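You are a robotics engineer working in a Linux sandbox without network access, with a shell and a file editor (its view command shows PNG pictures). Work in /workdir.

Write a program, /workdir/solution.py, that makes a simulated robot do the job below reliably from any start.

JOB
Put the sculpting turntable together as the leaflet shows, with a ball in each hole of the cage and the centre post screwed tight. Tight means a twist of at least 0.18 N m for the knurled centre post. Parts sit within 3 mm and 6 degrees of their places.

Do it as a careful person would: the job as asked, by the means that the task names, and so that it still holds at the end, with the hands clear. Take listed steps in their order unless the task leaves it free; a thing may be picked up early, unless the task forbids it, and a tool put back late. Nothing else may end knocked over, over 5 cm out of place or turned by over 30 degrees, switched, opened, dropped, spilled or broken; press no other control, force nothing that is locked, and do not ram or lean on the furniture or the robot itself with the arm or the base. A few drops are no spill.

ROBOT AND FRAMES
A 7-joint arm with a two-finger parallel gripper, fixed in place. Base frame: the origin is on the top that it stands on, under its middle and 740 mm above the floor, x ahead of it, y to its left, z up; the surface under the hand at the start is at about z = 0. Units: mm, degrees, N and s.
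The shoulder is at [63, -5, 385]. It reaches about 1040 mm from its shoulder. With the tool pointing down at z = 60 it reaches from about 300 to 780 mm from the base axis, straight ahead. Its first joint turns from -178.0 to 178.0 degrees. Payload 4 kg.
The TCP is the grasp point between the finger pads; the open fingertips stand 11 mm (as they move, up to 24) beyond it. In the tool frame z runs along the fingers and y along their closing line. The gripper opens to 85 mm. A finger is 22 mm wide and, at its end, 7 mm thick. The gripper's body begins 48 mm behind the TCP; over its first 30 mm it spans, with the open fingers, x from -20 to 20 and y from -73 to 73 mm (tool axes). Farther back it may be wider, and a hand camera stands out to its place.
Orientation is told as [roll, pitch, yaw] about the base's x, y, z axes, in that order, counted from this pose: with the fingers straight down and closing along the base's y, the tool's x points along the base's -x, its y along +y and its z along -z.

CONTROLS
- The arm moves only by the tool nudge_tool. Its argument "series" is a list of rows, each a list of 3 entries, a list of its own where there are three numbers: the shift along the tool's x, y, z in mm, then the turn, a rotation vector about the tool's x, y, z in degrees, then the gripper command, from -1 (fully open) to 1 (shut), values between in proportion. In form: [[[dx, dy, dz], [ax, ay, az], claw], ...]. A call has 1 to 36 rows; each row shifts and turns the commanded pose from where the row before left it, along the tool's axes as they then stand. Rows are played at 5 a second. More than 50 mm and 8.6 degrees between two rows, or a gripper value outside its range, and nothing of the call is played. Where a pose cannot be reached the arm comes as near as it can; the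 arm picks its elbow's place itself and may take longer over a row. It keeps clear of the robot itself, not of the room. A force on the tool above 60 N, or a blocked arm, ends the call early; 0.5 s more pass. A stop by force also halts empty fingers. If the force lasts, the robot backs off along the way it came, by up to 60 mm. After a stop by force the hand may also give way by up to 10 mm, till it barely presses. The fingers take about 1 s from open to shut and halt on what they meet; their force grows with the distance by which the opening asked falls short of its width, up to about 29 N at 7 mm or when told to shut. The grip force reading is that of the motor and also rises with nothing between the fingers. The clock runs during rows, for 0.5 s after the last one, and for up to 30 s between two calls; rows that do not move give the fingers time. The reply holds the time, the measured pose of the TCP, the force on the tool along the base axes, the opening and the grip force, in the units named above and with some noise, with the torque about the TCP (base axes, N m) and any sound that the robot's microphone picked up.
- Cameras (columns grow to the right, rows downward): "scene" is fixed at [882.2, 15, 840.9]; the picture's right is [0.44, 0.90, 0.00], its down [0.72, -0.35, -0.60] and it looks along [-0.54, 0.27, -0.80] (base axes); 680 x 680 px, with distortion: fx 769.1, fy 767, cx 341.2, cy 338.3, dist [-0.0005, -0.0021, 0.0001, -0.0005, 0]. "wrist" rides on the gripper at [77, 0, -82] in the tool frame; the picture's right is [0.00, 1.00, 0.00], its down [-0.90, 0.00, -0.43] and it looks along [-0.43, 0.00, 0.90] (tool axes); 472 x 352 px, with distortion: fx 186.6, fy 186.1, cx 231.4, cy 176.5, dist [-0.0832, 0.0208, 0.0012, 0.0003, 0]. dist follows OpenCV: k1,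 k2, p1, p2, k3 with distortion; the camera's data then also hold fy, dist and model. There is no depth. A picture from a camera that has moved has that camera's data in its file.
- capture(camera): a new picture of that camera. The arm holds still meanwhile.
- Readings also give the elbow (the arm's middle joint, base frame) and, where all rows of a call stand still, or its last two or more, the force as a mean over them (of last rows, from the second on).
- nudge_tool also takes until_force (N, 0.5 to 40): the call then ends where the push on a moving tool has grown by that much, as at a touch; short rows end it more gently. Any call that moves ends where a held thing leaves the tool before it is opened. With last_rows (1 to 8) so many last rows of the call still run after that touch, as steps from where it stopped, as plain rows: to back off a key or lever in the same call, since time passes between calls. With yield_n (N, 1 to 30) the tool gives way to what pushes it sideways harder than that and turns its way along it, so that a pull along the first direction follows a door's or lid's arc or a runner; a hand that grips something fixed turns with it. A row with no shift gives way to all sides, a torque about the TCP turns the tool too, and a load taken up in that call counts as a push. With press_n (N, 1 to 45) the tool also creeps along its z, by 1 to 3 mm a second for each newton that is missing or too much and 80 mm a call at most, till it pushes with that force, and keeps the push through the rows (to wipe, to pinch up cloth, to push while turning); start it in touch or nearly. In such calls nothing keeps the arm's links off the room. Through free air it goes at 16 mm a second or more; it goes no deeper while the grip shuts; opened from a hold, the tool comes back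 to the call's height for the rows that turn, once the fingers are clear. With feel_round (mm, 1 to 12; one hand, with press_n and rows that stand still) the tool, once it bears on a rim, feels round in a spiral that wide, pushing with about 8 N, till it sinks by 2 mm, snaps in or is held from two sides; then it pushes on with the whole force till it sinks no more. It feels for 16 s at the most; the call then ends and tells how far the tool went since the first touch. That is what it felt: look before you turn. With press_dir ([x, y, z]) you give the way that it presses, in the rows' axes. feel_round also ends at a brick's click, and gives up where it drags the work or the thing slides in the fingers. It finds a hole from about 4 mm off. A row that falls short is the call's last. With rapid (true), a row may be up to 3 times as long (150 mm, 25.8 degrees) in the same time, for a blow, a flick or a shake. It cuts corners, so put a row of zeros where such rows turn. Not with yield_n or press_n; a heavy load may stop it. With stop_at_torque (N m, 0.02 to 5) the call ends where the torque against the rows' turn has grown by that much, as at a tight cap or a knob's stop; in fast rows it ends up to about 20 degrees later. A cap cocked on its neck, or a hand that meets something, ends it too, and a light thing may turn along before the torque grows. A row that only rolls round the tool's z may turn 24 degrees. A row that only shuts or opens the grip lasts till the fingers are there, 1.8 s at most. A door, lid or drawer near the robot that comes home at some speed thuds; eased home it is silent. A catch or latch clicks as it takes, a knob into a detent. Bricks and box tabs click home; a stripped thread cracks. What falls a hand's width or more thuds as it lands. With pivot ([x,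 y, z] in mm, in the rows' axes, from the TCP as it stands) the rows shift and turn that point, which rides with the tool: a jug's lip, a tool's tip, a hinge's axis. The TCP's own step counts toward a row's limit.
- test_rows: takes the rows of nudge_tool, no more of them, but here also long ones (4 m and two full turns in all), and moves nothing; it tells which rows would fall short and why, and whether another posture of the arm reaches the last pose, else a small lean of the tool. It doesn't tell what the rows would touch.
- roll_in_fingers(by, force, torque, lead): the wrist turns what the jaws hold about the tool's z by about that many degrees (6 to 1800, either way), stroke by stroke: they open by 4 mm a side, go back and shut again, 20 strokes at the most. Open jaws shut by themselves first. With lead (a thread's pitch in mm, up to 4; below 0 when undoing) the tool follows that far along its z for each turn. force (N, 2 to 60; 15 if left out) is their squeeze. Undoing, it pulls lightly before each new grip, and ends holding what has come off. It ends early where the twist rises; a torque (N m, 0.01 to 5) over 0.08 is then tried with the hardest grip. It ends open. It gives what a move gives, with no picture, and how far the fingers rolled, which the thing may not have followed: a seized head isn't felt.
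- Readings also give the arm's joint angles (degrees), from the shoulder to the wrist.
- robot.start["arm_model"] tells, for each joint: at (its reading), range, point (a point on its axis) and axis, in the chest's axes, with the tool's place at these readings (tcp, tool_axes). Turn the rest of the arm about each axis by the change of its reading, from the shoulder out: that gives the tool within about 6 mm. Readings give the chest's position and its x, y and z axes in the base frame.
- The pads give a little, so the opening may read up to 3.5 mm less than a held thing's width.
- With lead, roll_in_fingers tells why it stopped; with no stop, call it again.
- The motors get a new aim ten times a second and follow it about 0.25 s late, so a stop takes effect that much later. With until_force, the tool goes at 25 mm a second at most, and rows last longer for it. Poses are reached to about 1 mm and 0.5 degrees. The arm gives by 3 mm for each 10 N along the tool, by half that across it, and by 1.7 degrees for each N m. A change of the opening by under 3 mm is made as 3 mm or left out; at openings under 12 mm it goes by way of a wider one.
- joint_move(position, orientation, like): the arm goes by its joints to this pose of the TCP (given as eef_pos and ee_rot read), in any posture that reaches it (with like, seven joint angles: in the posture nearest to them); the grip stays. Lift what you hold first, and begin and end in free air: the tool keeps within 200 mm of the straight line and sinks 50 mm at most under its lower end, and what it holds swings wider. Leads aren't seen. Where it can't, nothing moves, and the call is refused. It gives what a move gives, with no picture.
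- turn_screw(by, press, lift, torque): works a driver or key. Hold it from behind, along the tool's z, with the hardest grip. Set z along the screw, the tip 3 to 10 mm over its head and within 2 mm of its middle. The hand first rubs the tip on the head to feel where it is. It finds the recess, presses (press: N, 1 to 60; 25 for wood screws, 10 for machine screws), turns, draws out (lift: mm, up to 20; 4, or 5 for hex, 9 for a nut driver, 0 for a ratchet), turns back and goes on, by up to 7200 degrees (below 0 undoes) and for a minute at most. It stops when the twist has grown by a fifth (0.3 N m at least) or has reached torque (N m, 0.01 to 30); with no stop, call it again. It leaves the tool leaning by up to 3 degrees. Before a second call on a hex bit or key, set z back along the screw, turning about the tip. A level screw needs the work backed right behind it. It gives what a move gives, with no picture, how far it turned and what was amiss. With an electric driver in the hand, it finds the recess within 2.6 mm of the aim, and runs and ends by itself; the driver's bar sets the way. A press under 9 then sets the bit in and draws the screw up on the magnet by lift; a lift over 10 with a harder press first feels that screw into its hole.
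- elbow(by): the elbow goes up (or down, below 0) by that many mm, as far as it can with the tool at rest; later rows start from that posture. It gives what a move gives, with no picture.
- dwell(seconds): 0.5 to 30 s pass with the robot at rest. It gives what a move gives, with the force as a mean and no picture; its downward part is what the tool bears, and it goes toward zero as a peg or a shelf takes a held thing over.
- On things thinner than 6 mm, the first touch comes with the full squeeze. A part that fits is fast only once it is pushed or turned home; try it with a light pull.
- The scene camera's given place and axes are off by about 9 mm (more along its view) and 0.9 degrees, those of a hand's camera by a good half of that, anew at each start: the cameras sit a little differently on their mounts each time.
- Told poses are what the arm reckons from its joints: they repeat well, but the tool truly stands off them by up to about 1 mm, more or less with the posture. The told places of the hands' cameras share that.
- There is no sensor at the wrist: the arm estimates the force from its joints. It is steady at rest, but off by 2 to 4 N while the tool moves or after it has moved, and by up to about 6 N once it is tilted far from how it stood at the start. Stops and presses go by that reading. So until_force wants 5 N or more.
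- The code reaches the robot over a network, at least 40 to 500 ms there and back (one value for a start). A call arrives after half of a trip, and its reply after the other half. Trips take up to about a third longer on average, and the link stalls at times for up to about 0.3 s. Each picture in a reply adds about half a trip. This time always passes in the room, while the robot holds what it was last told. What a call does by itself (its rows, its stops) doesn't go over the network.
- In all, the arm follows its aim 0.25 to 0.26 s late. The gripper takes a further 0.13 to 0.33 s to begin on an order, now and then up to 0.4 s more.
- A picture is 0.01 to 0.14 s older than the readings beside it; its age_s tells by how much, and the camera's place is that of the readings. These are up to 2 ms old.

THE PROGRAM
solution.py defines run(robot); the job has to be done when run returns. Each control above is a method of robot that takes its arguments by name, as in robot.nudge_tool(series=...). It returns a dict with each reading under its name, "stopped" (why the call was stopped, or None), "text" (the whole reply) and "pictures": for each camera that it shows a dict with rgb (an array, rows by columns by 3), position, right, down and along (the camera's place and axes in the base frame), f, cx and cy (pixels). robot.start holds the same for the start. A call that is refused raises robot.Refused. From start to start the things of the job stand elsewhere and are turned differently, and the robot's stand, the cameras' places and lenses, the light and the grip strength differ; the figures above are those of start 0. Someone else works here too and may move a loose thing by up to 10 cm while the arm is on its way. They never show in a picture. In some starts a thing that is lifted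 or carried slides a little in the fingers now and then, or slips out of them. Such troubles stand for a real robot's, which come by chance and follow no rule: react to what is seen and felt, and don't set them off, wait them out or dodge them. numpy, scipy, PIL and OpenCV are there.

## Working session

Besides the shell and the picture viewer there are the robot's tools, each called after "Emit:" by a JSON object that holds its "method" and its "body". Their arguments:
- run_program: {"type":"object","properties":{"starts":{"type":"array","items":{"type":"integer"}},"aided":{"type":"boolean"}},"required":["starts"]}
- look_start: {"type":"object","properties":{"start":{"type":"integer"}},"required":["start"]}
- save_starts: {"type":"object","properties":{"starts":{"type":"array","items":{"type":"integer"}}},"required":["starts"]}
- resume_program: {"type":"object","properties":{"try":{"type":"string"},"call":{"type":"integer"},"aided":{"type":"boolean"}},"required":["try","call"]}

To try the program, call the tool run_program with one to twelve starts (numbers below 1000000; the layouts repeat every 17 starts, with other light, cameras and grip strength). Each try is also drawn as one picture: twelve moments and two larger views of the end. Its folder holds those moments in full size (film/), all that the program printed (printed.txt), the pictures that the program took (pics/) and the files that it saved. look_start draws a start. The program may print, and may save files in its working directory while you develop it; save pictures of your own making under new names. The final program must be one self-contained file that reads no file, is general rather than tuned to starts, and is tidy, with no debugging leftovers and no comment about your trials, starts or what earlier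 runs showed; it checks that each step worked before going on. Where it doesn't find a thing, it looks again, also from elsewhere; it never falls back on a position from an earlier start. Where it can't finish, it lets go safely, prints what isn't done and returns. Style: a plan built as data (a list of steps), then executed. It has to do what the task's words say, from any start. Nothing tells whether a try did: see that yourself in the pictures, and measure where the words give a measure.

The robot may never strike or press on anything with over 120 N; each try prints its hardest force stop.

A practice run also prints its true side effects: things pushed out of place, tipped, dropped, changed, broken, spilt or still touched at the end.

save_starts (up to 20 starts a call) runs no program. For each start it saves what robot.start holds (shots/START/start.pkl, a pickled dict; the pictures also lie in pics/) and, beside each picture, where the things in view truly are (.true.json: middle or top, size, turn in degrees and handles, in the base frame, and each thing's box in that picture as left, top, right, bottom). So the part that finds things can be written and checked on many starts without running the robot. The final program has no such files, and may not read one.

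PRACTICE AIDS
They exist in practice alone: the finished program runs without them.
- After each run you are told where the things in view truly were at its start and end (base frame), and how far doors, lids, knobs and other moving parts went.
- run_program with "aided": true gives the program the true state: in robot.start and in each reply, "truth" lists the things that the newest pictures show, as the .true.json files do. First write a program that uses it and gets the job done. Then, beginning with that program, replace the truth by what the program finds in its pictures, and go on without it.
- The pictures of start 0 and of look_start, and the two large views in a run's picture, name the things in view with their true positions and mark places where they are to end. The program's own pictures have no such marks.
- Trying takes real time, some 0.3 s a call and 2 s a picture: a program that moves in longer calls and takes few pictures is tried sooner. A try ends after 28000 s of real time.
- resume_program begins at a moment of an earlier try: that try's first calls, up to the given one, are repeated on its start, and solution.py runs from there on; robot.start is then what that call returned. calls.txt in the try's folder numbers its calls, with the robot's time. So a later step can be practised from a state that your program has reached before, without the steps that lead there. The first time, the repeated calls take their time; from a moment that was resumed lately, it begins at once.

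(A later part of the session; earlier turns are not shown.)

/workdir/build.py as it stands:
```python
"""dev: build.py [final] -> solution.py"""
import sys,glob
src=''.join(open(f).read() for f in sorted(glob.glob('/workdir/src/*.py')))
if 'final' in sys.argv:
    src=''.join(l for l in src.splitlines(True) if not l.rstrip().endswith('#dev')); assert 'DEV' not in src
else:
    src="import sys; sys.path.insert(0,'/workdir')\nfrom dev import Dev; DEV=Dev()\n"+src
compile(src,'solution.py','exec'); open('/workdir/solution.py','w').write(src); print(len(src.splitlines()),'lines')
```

```bash
cd /workdir; wc -l src/*.py dev.py data.py build.py; ls runs/012_start1 | head -80
```

```text
  306 src/1_core.py
  465 src/2_see.py
  595 src/3_job.py
   23 dev.py
   28 data.py
    8 build.py
 1425 total
calls.txt
film
film.png
moves.txt
pics
printed.txt
solution.py
v001_look.pkl
v002_look.pkl
v003_look.pkl
v004_look.pkl
v005_look.pkl
v006_look.pkl
v007_look.pkl
v008_look.pkl
v009_look.pkl
v010_look.pkl
v011_look.pkl
v012_look.pkl
v013_look.pkl
v014_look.pkl
v015_look.pkl
v016_look.pkl
v017_look.pkl
v018_look.pkl
v019_look.pkl
v020_look.pkl
v021_look.pkl
v022_look.pkl
v023_look.pkl
v024_look.pkl
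v025_look.pkl
v026_look.pkl
v027_look.pkl
v028_look.pkl
v029_look.pkl
v030_look.pkl
v031_look.pkl
v032_look.pkl
v033_look.pkl
v034_look.pkl
v035_look.pkl
v036_look.pkl
v037_look.pkl
v038_look.pkl
v039_look.pkl
v040_look.pkl
v041_look.pkl
v042_look.pkl
v043_look.pkl
v044_look.pkl
v045_look.pkl
v046_look.pkl
v047_look.pkl
v048_look.pkl
v049_look.pkl
v050_look.pkl
v051_look.pkl
v052_look.pkl
v053_look.pkl
```

```bash
cd /workdir; cat src/1_core.py
```

```text
"""Assembles the sculpting turntable: cage, six balls, plate, bush, centre post.

Units are mm, degrees and N; places are in the robot's base frame.
"""
from dataclasses import dataclass, replace
from typing import Callable

import cv2
import numpy as np
from scipy.optimize import least_squares
from scipy.spatial.transform import Rotation

# The robot.
ARM_AXIS = np.array([60.0, 0.0])
SHOULDER = np.array([60.0, 0.0, 385.0])
WRIST_BACK = 310.0                  # from the TCP to the wrist joint
WRIST_REACH = (246.0, 722.0)        # from the shoulder to the wrist joint
MAX_TWIST = 145.0                   # how far the hand is turned from the middle of its range
FULL_OPEN = 85.2
UP = np.array([0.0, 0.0, 1.0])
ORIGIN = np.zeros(3)


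class Trouble(Exception):
    """A step did not work out; it may be tried again."""


class Lost(Trouble):
    """The part is no longer between the fingers."""


# ---------------------------------------------------------------- geometry

def wrap(angle):
    return (angle + 180.0) % 360.0 - 180.0


def unit(angle):
    """The level unit vector at this heading."""
    a = np.radians(angle)
    return np.stack([np.cos(a), np.sin(a), np.zeros_like(a)], -1)


def heading(vector):
    return float(np.degrees(np.arctan2(vector[1], vector[0])))


def at(point, z):
    return np.array([point[0], point[1], z], float)


def gap(a, b):
    """The distance of two points as seen from above."""
    return float(np.hypot(a[0] - b[0], a[1] - b[1]))


def turn(axis, angle):
    return Rotation.from_euler(axis, angle, degrees=True).as_matrix()


def bearing(point):
    return heading(point[:2] - ARM_AXIS)


def yaw_for(point, twist):
    """The yaw that the hand has over this point when it is twisted by so much."""
    return wrap(bearing(point) + twist - 180.0)


def tip_reach(opening):
    """How far the fingertips stand beyond the TCP."""
    return -32.0 + np.sqrt(56.4 ** 2 - (opening / 2 - 6.0) ** 2)


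@dataclass
class Pose:
    """A pose of the TCP: fingers down, turned by yaw, then leaned about their closing line."""
    p: np.ndarray
    yaw: float
    lean: float = 0.0

    @property
    def axes(self):
        return turn("z", self.yaw) @ np.diag([-1.0, 1.0, -1.0]) @ turn("y", self.lean)

    @property
    def twist(self):
        return wrap(180.0 + self.yaw - bearing(self.p))

    @property
    def reachable(self):
        wrist = self.p - WRIST_BACK * self.axes[:, 2]
        return (WRIST_REACH[0] <= np.linalg.norm(wrist - SHOULDER) <= WRIST_REACH[1]
                and abs(self.twist) <= MAX_TWIST)

    def shifted(self, by):
        return replace(self, p=self.p + by)

    def level(self, z):
        return replace(self, p=at(self.p, z))

    def backed(self, by):
        """This pose, drawn back along the fingers."""
        return self.shifted(-by * self.axes[:, 2])


def way(start, goal, speed, last_joint=None):
    """Poses from the start to the goal, five a second, swinging round the arm's own axis."""
    ends = np.array([[gap(q.p, ARM_AXIS), bearing(q.p), q.p[2], q.twist, q.lean]
                     for q in (start, goal)])
    if abs(wrap(goal.twist - start.twist)) < 20.0:
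        ends[0, 3] = goal.twist - wrap(goal.twist - start.twist)
    elif last_joint is not None:
        ends[0, 3] = last_joint + wrap(start.twist - last_joint)
    span = ends[1] - ends[0]
    length = np.linalg.norm([span[0], np.radians(span[1]) * ends[:, 0].max(), span[2]])
    angle = np.hypot(span[1] + span[3], span[4])
    count = int(np.ceil(max(5.0 * length / speed, angle / min(8.0, 3.0 + speed / 30), 1)))
    steps = np.ones(count) if count < 4 else np.r_[0.3, 0.7, np.ones(count - 2), 0.7, 0.3]
    poses = []
    for share in np.cumsum(steps) / steps.sum():
        radius, swing, z, twist, lean = ends[0] + share * span
        poses.append(Pose(at(ARM_AXIS, z) + radius * unit(swing), swing + twist - 180.0, lean))
    return poses


# ---------------------------------------------------------------- the arm

class Arm:
    """Moves the hand by poses and keeps its newest readings."""

    def __init__(self, robot):
        self.robot = robot
        self.state = robot.start
        self.asked = FULL_OPEN          # the opening asked of the fingers
        self.load = None                # the width of what they hold
        self.aim_p, self.aim_axes = self.p, self.axes

    @property
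    def p(self):
        return np.array(self.state["eef_pos"], float)

    @property
    def axes(self):
        return turn("xyz", self.state["ee_rot"]) @ np.diag([-1.0, 1.0, -1.0])

    @property
    def opening(self):
        return self.state["opening"]

    @property
    def claw(self):
        return float(np.clip(1.0 - 2.0 * self.asked / FULL_OPEN, -1.0, 1.0))

    @property
    def pose(self):
        """The commanded pose, as near as the readings tell it."""
        x, y, z = self.aim_axes.T
        return Pose(self.aim_p.copy(), wrap(heading(y) - 90.0),
                    float(np.degrees(np.arctan2(x[2], -z[2]))))

    def take_reply(self, reply, in_free_air=False):
        """Notes a reply. In free air the readings only trim the commanded pose: they scatter."""
        self.state = reply
        share = 0.4 if in_free_air and not reply["stopped"] else 1.0
        off = Rotation.from_matrix(self.aim_axes.T @ self.axes).as_rotvec()
        self.aim_p = self.aim_p + share * (self.p - self.aim_p)
        self.aim_axes = self.aim_axes @ Rotation.from_rotvec(share * off).as_matrix()
        DEV.reply(self)  #dev
        if self.load is not None and self.opening < 0.6 * self.load:
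            self.load = None
            raise Lost("the part slipped out of the fingers")
        return reply["stopped"]

    def wait(self, seconds):
        self.take_reply(self.robot.dwell(seconds=seconds), True)

    def rows(self, poses):
        p, axes, rows = self.aim_p, self.aim_axes, []
        for pose in poses:
            spin = Rotation.from_matrix(axes.T @ pose.axes).as_rotvec(degrees=True)
            rows.append([(axes.T @ (pose.p - p)).tolist(), spin.tolist(), self.claw])
            p, axes = pose.p, pose.axes
        return rows

    def play(self, poses, **options):
        """Runs through the poses; returns why the arm stopped early, or None."""
        for first in range(0, len(poses), 36):
            batch = poses[first:first + 36]
            reply = self.robot.nudge_tool(series=self.rows(batch), **options)
            self.aim_p, self.aim_axes = batch[-1].p, batch[-1].axes
            if self.take_reply(reply, np.linalg.norm(batch[-1].p - reply["eef_pos"]) < 3.0):
                return reply["stopped"]
        return None

    def move(self, goal, speed=220.0):
        """Goes to a pose through free air."""
        stopped = None
        for _ in range(4):
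            askew = Rotation.from_matrix(self.axes.T @ goal.axes).magnitude()
            if np.linalg.norm(self.p - goal.p) < 2.5 and askew < 0.03:
                return
            if stopped and "force" in stopped:
                break
            stopped = self.play(way(self.pose, goal, speed, self.state["joint angles"][6]))
            if stopped and self.load:
                self.wait(1.0)
        raise Trouble(f"the hand did not get to {goal.p.round()}: {stopped}")

    def settle(self, goal, within=0.45):
        """Trims the hand's place over a target."""
        self.move(goal, 60.0)
        for _ in range(4):
            if gap(self.p, goal.p) <= within:
                return
            self.play([goal])

    def feel(self, goal, speed=15.0, force=7.0):
        """Goes toward a pose till something is touched; returns how much of the way is left."""
        left = np.inf
        while True:
            stopped = self.play(way(self.pose, goal, speed), until_force=force)
            before, left = left, float(np.linalg.norm(goal.p - self.p))
            if not stopped or left < 3.5 or before - left < 1.5:
                return left

    def fingers(self, opening, shift=ORIGIN):
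        """Opens or shuts the fingers, shifting the hand a little meanwhile."""
        if abs(opening - self.asked) < 1.0:
            return
        self.load, self.asked = None, opening
        self.play([self.pose.shifted(shift)] * (6 if shift.any() else 1))
        if opening > 0 and abs(self.opening - opening) > 4.0:
            self.wait(1.0)

    def grip(self, width, slack=3.0):
        """Shuts the fingers on something of this width."""
        self.fingers(0.0)
        if abs(self.opening - width) > slack:
            self.wait(0.5)
        if abs(self.opening - width) > slack:
            raise Trouble(f"the fingers closed on {self.opening} mm, not on {width} mm")
        self.load = width


# ---------------------------------------------------------------- pictures

class View:
    """A picture and its camera. mount corrects the camera's told place: a shift and a turn."""

    def __init__(self, picture, mount=np.zeros(6), hand=None):
        self.lens = picture
        self.image = cv2.GaussianBlur(picture["rgb"].astype(np.float32), (0, 0), 0.7)
        u, _, vt = np.linalg.svd(np.array([picture[k] for k in ("right", "down", "along")]).T)
        self.told = np.array(picture["position"], float), u @ vt
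        self.hand = hand  #dev
        self.remount(mount)
        self.clear = np.zeros(self.image.shape[:2], np.uint8)
        self.clear[3:-3, 3:-3] = 1
        if hand:
            self.hide_hand(*hand)

    def remount(self, mount):
        origin, axes = self.told
        self.origin = origin + axes @ mount[:3]
        self.axes = axes @ Rotation.from_rotvec(mount[3:], degrees=True).as_matrix()

    def project(self, points):
        lens = self.lens
        local = (np.asarray(points, float) - self.origin) @ self.axes
        depth = np.maximum(local[..., 2], 0.4 * np.hypot(local[..., 0], local[..., 1]) + 1e-6)
        x, y = local[..., 0] / depth, local[..., 1] / depth
        k1, k2, p1, p2, k3 = lens.get("dist", np.zeros(5))
        r2 = x * x + y * y
        bulge = 1 + r2 * (k1 + r2 * (k2 + r2 * k3))
        u = x * bulge + 2 * p1 * x * y + p2 * (r2 + 2 * x * x)
        v = y * bulge + p1 * (r2 + 2 * y * y) + 2 * p2 * x * y
        return np.stack([lens["f"] * u + lens["cx"],
                         lens.get("fy", lens["f"]) * v + lens["cy"]], -1) - 0.5

    def hide(self, points, margin=2):
        """Leaves out the part of the picture that a convex body with these corners covers."""
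        hull = cv2.convexHull(np.round(self.project(points)).astype(np.int32))
        cv2.fillConvexPoly(self.clear, hull, 0)
        cv2.polylines(self.clear, [hull], True, 0, 2 * margin)

    def hide_hand(self, p, axes, opening):
        half, tip = opening / 2, tip_reach(opening)
        pad = [(11, half, tip), (11, half + 8, tip), (11, half, tip - 38), (11, half + 16, tip - 38)]
        link = [(14, half - 2, tip - 38), (14, half + 32, tip - 34), (20, 0, -58), (20, 72, -70)]
        for outline in (pad, link):
            for side in (-1, 1):
                corners = [(front * x, side * y, z) for x, y, z in outline for front in (-1, 1)]
                self.hide(p + np.array(corners) @ axes.T)
        self.clear[290:] = 0

    def colours(self, pixels):
        pixels = pixels.astype(np.float32)
        return cv2.remap(self.image, pixels[..., 0], pixels[..., 1], cv2.INTER_CUBIC,
                         borderMode=cv2.BORDER_REPLICATE)

    def shows(self, pixels):
        column, row = np.round(pixels).astype(int).reshape(-1, 2).T
        rows, columns = self.clear.shape
        seen = self.clear[np.clip(row, 0, rows - 1), np.clip(column, 0, columns - 1)]
        return seen.reshape(pixels.shape[:-1]) > 0
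```

```bash
cd /workdir; cat src/2_see.py
```

```text
def warmth(image):
    """Above zero for wood and bronze, near zero for steel and the table, below it for blue."""
    return np.log((image[..., 0].clip(0) + 8.0) / (image[..., 2].clip(0) + 8.0))


def woodiness(image):
    warm = warmth(image)
    return np.clip((warm - 0.2) / 0.12, 0, 1) * np.clip((0.95 - warm) / 0.15, 0, 1)


def circle(centre, radius, count=72):
    """An outline: points and the directions in which it runs there."""
    angles = np.linspace(0.0, 360.0, count, endpoint=False)
    return centre + radius * unit(angles), unit(angles + 90.0)


def joined(*outlines):
    return tuple(np.vstack(column) for column in zip(*outlines))


class Chart:
    """What some views show on a level square round a point, as seen from above."""

    def __init__(self, views, centre, half, step=1.0):
        ticks = step * np.arange(-round(half / step), round(half / step) + 1)
        x, y = np.meshgrid(ticks, ticks)
        self.points = centre + np.stack([x, y, np.zeros_like(x)], -1)
        self.step = step
        self.layers = []
        for view in views:
            pixels = view.project(self.points)
            shown = cv2.erode(view.shows(pixels).astype(np.float32), np.ones((3, 3)))
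            self.layers.append((view.colours(pixels), shown))
        self.seen = sum(shown for _, shown in self.layers)
        self.edges = self.total(self.edge_field)

    def total(self, measure):
        return sum((measure(image).T * shown.T).T for image, shown in self.layers)

    def edge_field(self, image):
        """Per point: how much of an edge there is, and its direction as a doubled angle."""
        tone = np.log(image.clip(0) + 40.0)
        dx, dy = (cv2.Sobel(tone, cv2.CV_32F, i, 1 - i) / (8.0 * self.step) for i in (1, 0))
        field = np.stack([dx * dx + dy * dy, dy * dy - dx * dx, -2 * dx * dy]).mean(-1)
        return np.moveaxis(field / (field[0] + 0.025 ** 2), 0, -1)

    def weigh(self, values, kernel):
        return cv2.filter2D(values.astype(np.float32), -1, kernel.astype(np.float32),
                            borderType=cv2.BORDER_CONSTANT)

    def share(self, total, outer, inner=0.0):
        """The mean of a measure over a ring round each point."""
        ticks = self.step * np.arange(-int(outer / self.step), int(outer / self.step) + 1)
        radius = np.hypot(*np.meshgrid(ticks, ticks))
        ring = (radius >= inner) & (radius <= outer)
        return self.weigh(total, ring) / np.maximum(self.weigh(self.seen, ring), 0.4 * ring.sum())

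    def match(self, outline):
        """How well the edges round each point follow an outline that is drawn round the origin."""
        points, runs = outline
        size = int(np.abs(points[:, :2]).max() / self.step) + 3
        cells = np.round(points[:, :2] / self.step).astype(int) + size
        angle = 2 * np.arctan2(runs[:, 1], runs[:, 0])
        stencil = np.zeros((2 * size + 1, 2 * size + 1, 3), np.float32)
        np.add.at(stencil, (cells[:, 1], cells[:, 0]),
                  np.c_[np.ones_like(angle), np.cos(angle), np.sin(angle)])
        stencil = cv2.GaussianBlur(stencil, (0, 0), 0.7)
        fit = sum(self.weigh(self.edges[..., k], stencil[..., k]) for k in (1, 2))
        return fit / np.maximum(self.weigh(self.seen, stencil[..., 0]), 0.7 * len(points))

    def clutter(self, radius):
        """How thickly edges of all directions lie round each point; a single line counts little."""
        edges = [self.share(self.edges[..., k], radius) for k in range(3)]
        return edges[0] - np.hypot(edges[1], edges[2])

    def peaks(self, score, least, apart):
        """The scores and points that stand out, the best first."""
        score, found = score.copy(), []
        while score.max() >= least and len(found) < 12:
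            best = np.unravel_index(score.argmax(), score.shape)
            found.append((float(score[best]), self.points[best]))
            score[np.linalg.norm(self.points - self.points[best], axis=-1) < apart] = -1.0
        return found


def edges_near(view, outline, reach):
    """Looks across an outline, reach pixels to either side, for the strongest edge.

    Returns the edge's pixels, the directions of the search, where the outline is in view
    and where an edge was found.
    """
    points, runs = outline
    pixels = view.project(points)
    along = view.project(points + 0.1 * runs) - pixels
    across = along[:, ::-1] * (1, -1) / (np.linalg.norm(along, axis=1, keepdims=True) + 1e-9)
    offsets = np.arange(-reach - 0.5, reach + 0.51, 0.25)
    line = pixels[:, None] + offsets[None, :, None] * across[:, None]
    profile = view.colours(line)
    slope = np.linalg.norm(profile[:, 4:] - profile[:, :-4], axis=2)
    best = slope.argmax(1)
    inner = np.clip(best, 1, slope.shape[1] - 2)
    before, peak, after = (slope[np.arange(len(best)), inner + k] for k in (-1, 0, 1))
    offset = offsets[inner + 2] + 0.125 * (before - after) / np.minimum(before - 2 * peak + after, -1e-6)
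    shown = view.shows(line).all(1) & runs.any(1)
    found = shown & (best == inner) & (peak > 6.0)
    return pixels + np.where(found, offset, 0.0)[:, None] * across, across, shown, found


def fit(views, shape, guess, spread, reaches=(3, 2, 1.5), remount=False):
    """Adjusts some figures till their outline, shape(figures, eye), lies on the views' edges.

    spread tells how far each figure may be off at the most. With remount, the last six figures
    are the camera's mount. Returns the figures and the share of the outline that has an edge.
    """
    guess, spread = np.array(guess, float), np.array(spread, float)

    def outlines(change):
        figures = guess + change @ ways
        for view in views:
            if remount:
                view.remount(figures[-6:])
            yield view, shape(figures, view.origin)

    def misses(change):
        return [((view.project(points) - pixels) * across).sum(1)[found]
                for (view, (points, _)), (pixels, across, _, found) in zip(outlines(change), edges)]

    ways = np.diag(spread)[spread > 0]
    change = np.zeros(len(ways))
    for reach in reaches:
        edges = [edges_near(view, outline, reach) for view, outline in outlines(change)]
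        change = least_squares(lambda c: np.concatenate(misses(c) + [0.5 * c]), change, bounds=(-1, 1),
                               loss="cauchy", f_scale=reach / 4.0, max_nfev=15).x
    shown = sum(edge[2].sum() for edge in edges)
    whole = sum(runs.any(1).sum() for _, (_, runs) in outlines(change))
    hits = (np.abs(np.concatenate(misses(change))) < 0.8).sum()
    return guess + change @ ways, hits / max(shown, 0.35 * whole)


# ---------------------------------------------------------------- the parts
#
# A part's "lie" is six figures: the middle of its underside, the heading and the tilt of its
# axis, and its spin about that axis. Outlines are drawn in the part's own frame.

HOLE_CIRCLE = 46.0                  # the radius on which the cage's six holes lie
HEAD_RADIUS, HEAD_HEIGHT = 15.3, 13.5


def rim(height, radius, eye, count=72):
    """The top edge of a disc, as far as it stands out against what lies behind."""
    points, runs = circle(height * UP, radius, count)
    facing = ((points - height * UP) * (eye - points)).sum(1) / radius
    return points, runs * (facing < 0.25 * (eye[2] - height))[:, None]


def cage_holes(height, spin=0.0, count=12):
    return joined(*[circle(height * UP + HOLE_CIRCLE * unit(spin + 60.0 * k), 9.5, count)
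                    for k in range(6)])


def foot_outline(eye):
    return circle(22.5 * UP, 62.25)


def cage_outline(eye):
    return joined(rim(6.2, 63.3, eye), cage_holes(6.2))


def ball_outline(eye):
    """The bright cap in which a ball mirrors the room; the rest of it mirrors what it lies on."""
    return circle(14.0 * UP, 8.0, 24)


def plate_outline(eye):
    return joined(circle(20.0 * UP, 71.9), circle(20.0 * UP, 20.7, 24))


def bush_outline(eye):
    return joined(rim(22.5, 25.7, eye, 48), circle(22.5 * UP, 3.9, 12))


def post_outline(eye):
    far = np.hypot(eye[0], eye[1])
    out, side = unit(heading(eye)), unit(heading(eye) + 90.0)
    along = np.r_[np.linspace(1.5, 12.0, 6), np.linspace(19.0, 68.0, 24)]
    radius = np.interp(along, (HEAD_HEIGHT, 14.0, 60.0, 70.0), (HEAD_RADIUS, 4.6, 4.6, 2.5))[:, None]
    above = along - HEAD_HEIGHT
    hidden = (above > 0) & (above * (far - HEAD_RADIUS) < HEAD_RADIUS * (HEAD_HEIGHT - eye[2]))
    pieces = [(np.outer(along, UP) + radius * (sign * side + out * radius / far), np.outer(~hidden, UP))
              for sign in (-1, 1)]
    angles = np.arange(-180.0, 180.0, 15.0)
    for height, open_to in ((0.0, 180.0 if eye[2] < -15.0 else 90.0),
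                            (HEAD_HEIGHT, 155.0 if eye[2] > 30.0 else 90.0)):
        pieces.append((height * UP + HEAD_RADIUS * unit(heading(eye) + angles),
                       unit(heading(eye) + angles + 90.0) * (np.abs(angles) <= open_to)[:, None]))
    return joined(*pieces, (np.array([70.0 * UP] * 2), np.array([side] * 2)))


def foot_score(chart):
    """A smooth disc with a blue rim and wood all round."""
    blue = chart.share(chart.total(lambda image: np.clip((-warmth(image) - 0.1) / 0.15, 0, 1)), 72, 58)
    smooth = np.clip(1.3 - 2.2 * chart.share(chart.edges[..., 0], 54, 38) + 3.0 * blue, 0, 1)
    wood = np.clip(chart.share(chart.total(woodiness), 125, 85) / 0.6, 0, 1)
    return chart.match(circle(ORIGIN, 63.0, 180)) * smooth * wood


def cage_score(chart):
    holes = [chart.match(cage_holes(0.0, spin, 24)) for spin in np.arange(0.0, 60.0, 4.0)]
    return np.minimum(chart.match(circle(ORIGIN, 63.3, 180)), np.max(holes, 0))


def ball_score(chart):
    bare = 1.0 - chart.share(chart.total(woodiness), 6)
    return chart.match(circle(ORIGIN, 8.0, 48)) * chart.share(chart.edges[..., 0], 6) * bare


def plate_score(chart):
    return np.minimum(chart.match(circle(ORIGIN, 71.9, 180)), chart.match(circle(ORIGIN, 20.7)))


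def bush_score(chart):
    return np.minimum(chart.match(circle(ORIGIN, 25.7)), 1.3 * chart.match(circle(ORIGIN, 3.9, 24)))


def post_score(chart):
    """The knurled head, whichever way it is turned."""
    return chart.clutter(20)


@dataclass(frozen=True)
class Grip:
    """How a part is taken."""
    width: float                # what the fingers read when they hold it
    opening: float              # their opening before and after
    along: float                # where their tips are, along the part's axis
    aside: float = 0.0          # how far the part's axis is from their middle


@dataclass(frozen=True)
class Part:
    name: str
    face: float                 # the height of the face by which it is known
    score: Callable             # how much each point of a chart looks like that face
    least: float                # the least score that is worth a closer look
    outline: Callable
    sure: float                 # how well the outline has to fit
    bulk: tuple                 # upright columns round it: (place along its axis, radius, height)
    seat: float                 # the height of its underside in the turntable
    grip: Grip = None

    @property
    def radius(self):
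        return self.bulk[0][1]

    @property
    def height(self):
        return max(along + rise for along, _, rise in self.bulk)


FOOT = Part("foot", 22.5, foot_score, 0.5, foot_outline, 0.5,
            ((0, 68, 22.5), (0, 14, 39), (0, 5, 72)), 12.0)
CAGE = Part("cage", 6.2, cage_score, 0.35, cage_outline, 0.42,
            ((0, 63, 6.2), (0, 21, 16)), 34.3, Grip(42.4, 54.0, 9.0))
BALL = Part("ball", 14.0, ball_score, 0.33, ball_outline, 0.6,
            ((0, 9.5, 19),), 34.5, Grip(18.8, 32.0, 5.0))
PLATE = Part("plate", 20.0, plate_score, 0.45, plate_outline, 0.5,
             ((0, 72, 20),), 43.3, Grip(53.6, 64.0, 10.5, 44.3))
BUSH = Part("bush", 22.5, bush_score, 0.5, bush_outline, 0.5,
            ((0, 26, 22.5),), 51.4, Grip(51.6, 64.0, 14.5))
POST = Part("post", 10.0, post_score, 0.33, post_outline, 0.4,
            ((7, 17, 16), (30, 10, 6), (50, 10, 6), (65, 7, 5)), 73.0, Grip(29.6, 46.0, 3.0))
PIN_GRIP, NARROW_PIN_GRIP = Grip(10.0, 28.0, 33.0), Grip(10.0, 20.0, 33.0)
SIDE_HEAD_GRIP = Grip(29.6, 42.0, 6.5)

# How far the figures of a lie may be off.
LEVEL = (10, 10, 0, 0, 0, 10)
LYING = (10, 10, 2, 15, 7, 0)
STILL_LYING = (10, 10, 0, 10, 0, 0)
IN_HAND = (12, 12, 10, 0, 20, 10)


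def lie_at(point, z, course=0.0, tilt=0.0, spin=0.0):
    return np.array([point[0], point[1], z, course, tilt, spin], float)


def frame(lie):
    return turn("ZYZ", lie[3:])


def on_axis(lie, along):
    return lie[:3] + along * frame(lie)[:, 2]


def upright(lie):
    return abs(lie[4]) < 45.0


def drawn(part, lie, eye):
    axes = frame(lie)
    points, runs = part.outline((eye - lie[:3]) @ axes)
    return lie[:3] + points @ axes.T, runs @ axes.T


def cast(outline, eye, centre):
    """An outline as it appears from the eye on the level plane through a centre."""
    def shadow(points):
        return eye + (points - eye) * (eye[2] - centre[2]) / (eye[2] - points[:, 2:]) - centre

    points, runs = (column[outline[1].any(1)] for column in outline)
    return shadow(points), shadow(points + 0.1 * runs) - shadow(points)


def locate(part, views, guesses, slack, spread=None):
    """The lie of a part near the likeliest of some guesses, and how well it fits, from 0 to 1."""
    centre = at(guesses[0], guesses[0][2] + part.face)
    step = 1.5 if len(guesses) > 20 else 1.0
    charts = [Chart([view], centre, slack + 100.0, step) for view in views]
    points = charts[0].points
    near = np.linalg.norm(points - centre, axis=-1) <= slack
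    best, lie = -1.0, guesses[0]
    for guess in guesses:
        score = sum(chart.match(cast(drawn(part, guess, view.origin), view.origin, centre))
                    for chart, view in zip(charts, views))[near] / len(views)
        if score.max() > best:
            best, lie = score.max(), guess + np.r_[points[near][score.argmax()] - centre, 0, 0, 0]
    if spread is None:
        spread = LEVEL if upright(lie) else LYING
    lie, share = fit(views, lambda figures, eye: drawn(part, figures, eye), lie, spread)
    DEV.lie(part.name, lie, best, share)  #dev
    return lie, float(np.sqrt(max(best, 0.0) * share))


# ---------------------------------------------------------------- the bench

BOARD_HALF, BOARD_TOP = np.array([310.0, 150.0]), 12.0
TRAY_MIDDLE, TRAY_HALF, TRAY_TOP = np.array([180.0, -75.0]), np.array([67.0, 45.0]), 24.0
LEAFLET_FOOT, LEAFLET_SLOPE, LEAFLET_HALF, LEAFLET_BACK = 168.0, 62.0, 280.0, 320.0
STAND_MIDDLE, STAND_HALF, STAND_TOP = np.array([25.0, 42.0]), np.array([108.0, 176.0]), 105.0


def board_outline(figures, eye):
    corners = np.array([[1, 1, 0], [-1, 1, 0], [-1, -1, 0], [1, -1, 0]]) * np.r_[BOARD_HALF, 0.0]
    corners = at(figures, BOARD_TOP) + corners @ turn("z", figures[2]).T
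    return joined(*[(np.linspace(a, b, 32)[1:-1], np.tile((b - a) / np.linalg.norm(b - a), (30, 1)))
                    for a, b in zip(corners, np.roll(corners, 1, 0))])


def hand_spheres(opening):
    """The hand and the wrist as rows of x, y, z and radius, in the tool frame."""
    half, tip = opening / 2, tip_reach(opening)
    finger = [(x, half + 3.5, tip - 4, 4) for x in (-7, 0, 7)] + [
        (-5, half + 6, tip - 15, 6), (5, half + 6, tip - 15, 6), (0, half + 9, tip - 32, 12),
        (0, half + 18, tip - 50, 18), (0, 52, -62, 26), (0, 20, -62, 26), (62, 22, -149, 36)]
    middle = [(80, 0, -93, 33), (48, 0, -95, 30), (-44, 0, -98, 33)]
    wrist = [(0, 0, z, 55) for z in range(-120, -400, -40)]
    return np.array(finger + [(x, -y, z, r) for x, y, z, r in finger] + middle + wrist, float)


class Bench:
    """The board's own frame, with y toward the leaflet, and what is known to stand where."""

    def __init__(self, views, foot):
        chart = Chart(views, at(foot, BOARD_TOP), 480.0, 2.0)
        wood = chart.total(woodiness) > 0.5 * chart.seen
        wood = cv2.morphologyEx(wood.astype(np.uint8), cv2.MORPH_OPEN, np.ones((4, 4)))
        _, patches, sizes, _ = cv2.connectedComponentsWithStats(wood)
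        if len(sizes) < 2:
            raise Trouble("the board is not in sight")
        patch = chart.points[patches == 1 + sizes[1:, cv2.CC_STAT_AREA].argmax()]
        middle, (length, width), angle = cv2.minAreaRect(patch[:, :2].astype(np.float32))
        guess = [*middle, angle if length > width else angle + 90.0]
        figures, share = fit(views, board_outline, guess, (20, 20, 4), (6, 4, 2.5, 1.5))
        DEV.note("board", np.round(guess, 1), length, width, figures.round(1), share)  #dev
        if share < 0.35:
            raise Trouble("the board's edges are not clear")
        self.middle, self.axes = at(figures, 0.0), turn("z", figures[2])
        x, y = np.moveaxis(self.local(chart.points), -1, 0)
        light = chart.total(lambda image: image.mean(-1))
        beside = [(np.abs(x) < 150.0) & (np.abs(side * y - 250.0) < 50.0) for side in (1, -1)]
        if np.argmax([light[strip].sum() / (chart.seen[strip].sum() + 1.0) for strip in beside]):
            self.axes = self.axes @ turn("z", 180.0)
        self.loose = []                 # the parts that lie about, each with its lie
        self.built = [(FOOT, foot)]     # those that are in the turntable

    def local(self, points):
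        return ((points - self.middle) @ self.axes)[..., :2]

    def point(self, x, y):
        point = self.middle + self.axes @ np.array([x, y, 0.0])
        return at(point, self.ground(point))

    def ground(self, points, margin=0.0):
        """The height of the table, the board or its tray, each taken wider by the margin."""
        local = self.local(points)
        on_board = (np.abs(local) < BOARD_HALF + margin).all(-1)
        on_tray = (np.abs(local - TRAY_MIDDLE) < TRAY_HALF + margin).all(-1)
        return np.maximum(BOARD_TOP * on_board, TRAY_TOP * on_tray)

    def room(self, points, but=None):
        """How far points are from the leaflet, the robot's stand and the parts but one."""
        x, y = np.moveaxis(self.local(points), -1, 0)
        z, slope = points[..., 2], np.radians(LEAFLET_SLOPE)
        leaflet = np.maximum((LEAFLET_FOOT - y) * np.sin(slope) + z * np.cos(slope),
                             np.abs(x) - LEAFLET_HALF)
        stand = np.maximum((np.abs(points[..., :2] - STAND_MIDDLE) - STAND_HALF).max(-1), z - STAND_TOP)
        rooms = [leaflet, LEAFLET_BACK - y, stand]
        for part, lie in self.loose + self.built:
            for along, radius, rise in part.bulk if part is not but or part is FOOT else ():
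                base = on_axis(lie, along)
                aside = np.linalg.norm(points[..., :2] - base[:2], axis=-1)
                rooms.append(np.maximum(aside - radius, z - base[2] - rise))
        return np.min(rooms, 0)

    def hand_room(self, pose, opening, but=None):
        """How far each piece of the hand is from everything."""
        spheres = hand_spheres(opening)
        points = pose.p + spheres[:, :3] @ pose.axes.T
        return np.minimum(self.room(points, but), points[:, 2] - self.ground(points, 4.0)) - spheres[:, 3]

    def forget(self, part, near):
        """Strikes out the loose part of this kind that was nearest to a point."""
        kind = [k for k, (other, _) in enumerate(self.loose) if other is part]
        if kind:
            del self.loose[min(kind, key=lambda k: gap(self.loose[k][1], near))]

    def guesses(self, part, point):
        """The ways in which a loose part may lie at a point."""
        if part is CAGE:
            return [lie_at(point, point[2], spin=spin) for spin in np.arange(0.0, 60.0, 4.0)]
        if part is not POST:
            return [lie_at(point, point[2])]
        levels = {float(self.ground(point, margin)) for margin in (-25.0, 25.0)}
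        return [lie_at(point, level + 17.0, course, tilt) for level in sorted(levels)
                for tilt in ((88.0, 101.0, 113.0) if level else (88.0, 101.0))
                for course in np.arange(0.0, 360.0, 7.5)] + [lie_at(point, level) for level in levels]

    def sightings(self, part, views, centre, half):
        """Where the views seem to show a loose part of this kind, the clearest first."""
        found = []
        levels = {BALL: (-2.5 + TRAY_TOP, BOARD_TOP, 0.0), POST: (BOARD_TOP,)}.get(part, (BOARD_TOP, 0.0))
        for level in levels:
            chart = Chart(views, at(centre, level + part.face), half, 1.0 if part is BALL else 1.5)
            points = chart.points * (1, 1, 0)
            free = self.room(points, part) > (22.0 if part is POST else 0.5 * part.radius)
            if part is not POST:
                free &= (self.ground(points, 6.0) >= level) & (self.ground(points, -6.0) <= level + 3.0)
            found += [(score, at(point, level)) for score, point
                      in chart.peaks(part.score(chart) * free, part.least, part.radius + 10.0)]
        kept = []
        for score, point in sorted(found, key=lambda sighting: -sighting[0]):
            if all(gap(point, other) > part.radius + 10.0 for other in kept):
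                kept.append(point)
                DEV.note("sighting", part.name, point.round(), round(score, 2))  #dev
        return kept

    def spot(self, part, views, centre, half):
        """The loose parts of this kind that the views show: how well each fits, and its lie."""
        found = []
        for point in self.sightings(part, views, centre, half)[:8 if part is BALL else 2]:
            lie, sure = locate(part, views, self.guesses(part, point), 25.0 if part is POST else 4.0)
            if sure > part.sure:
                found.append((sure, lie))
        return sorted(found, key=lambda entry: -entry[0])
```

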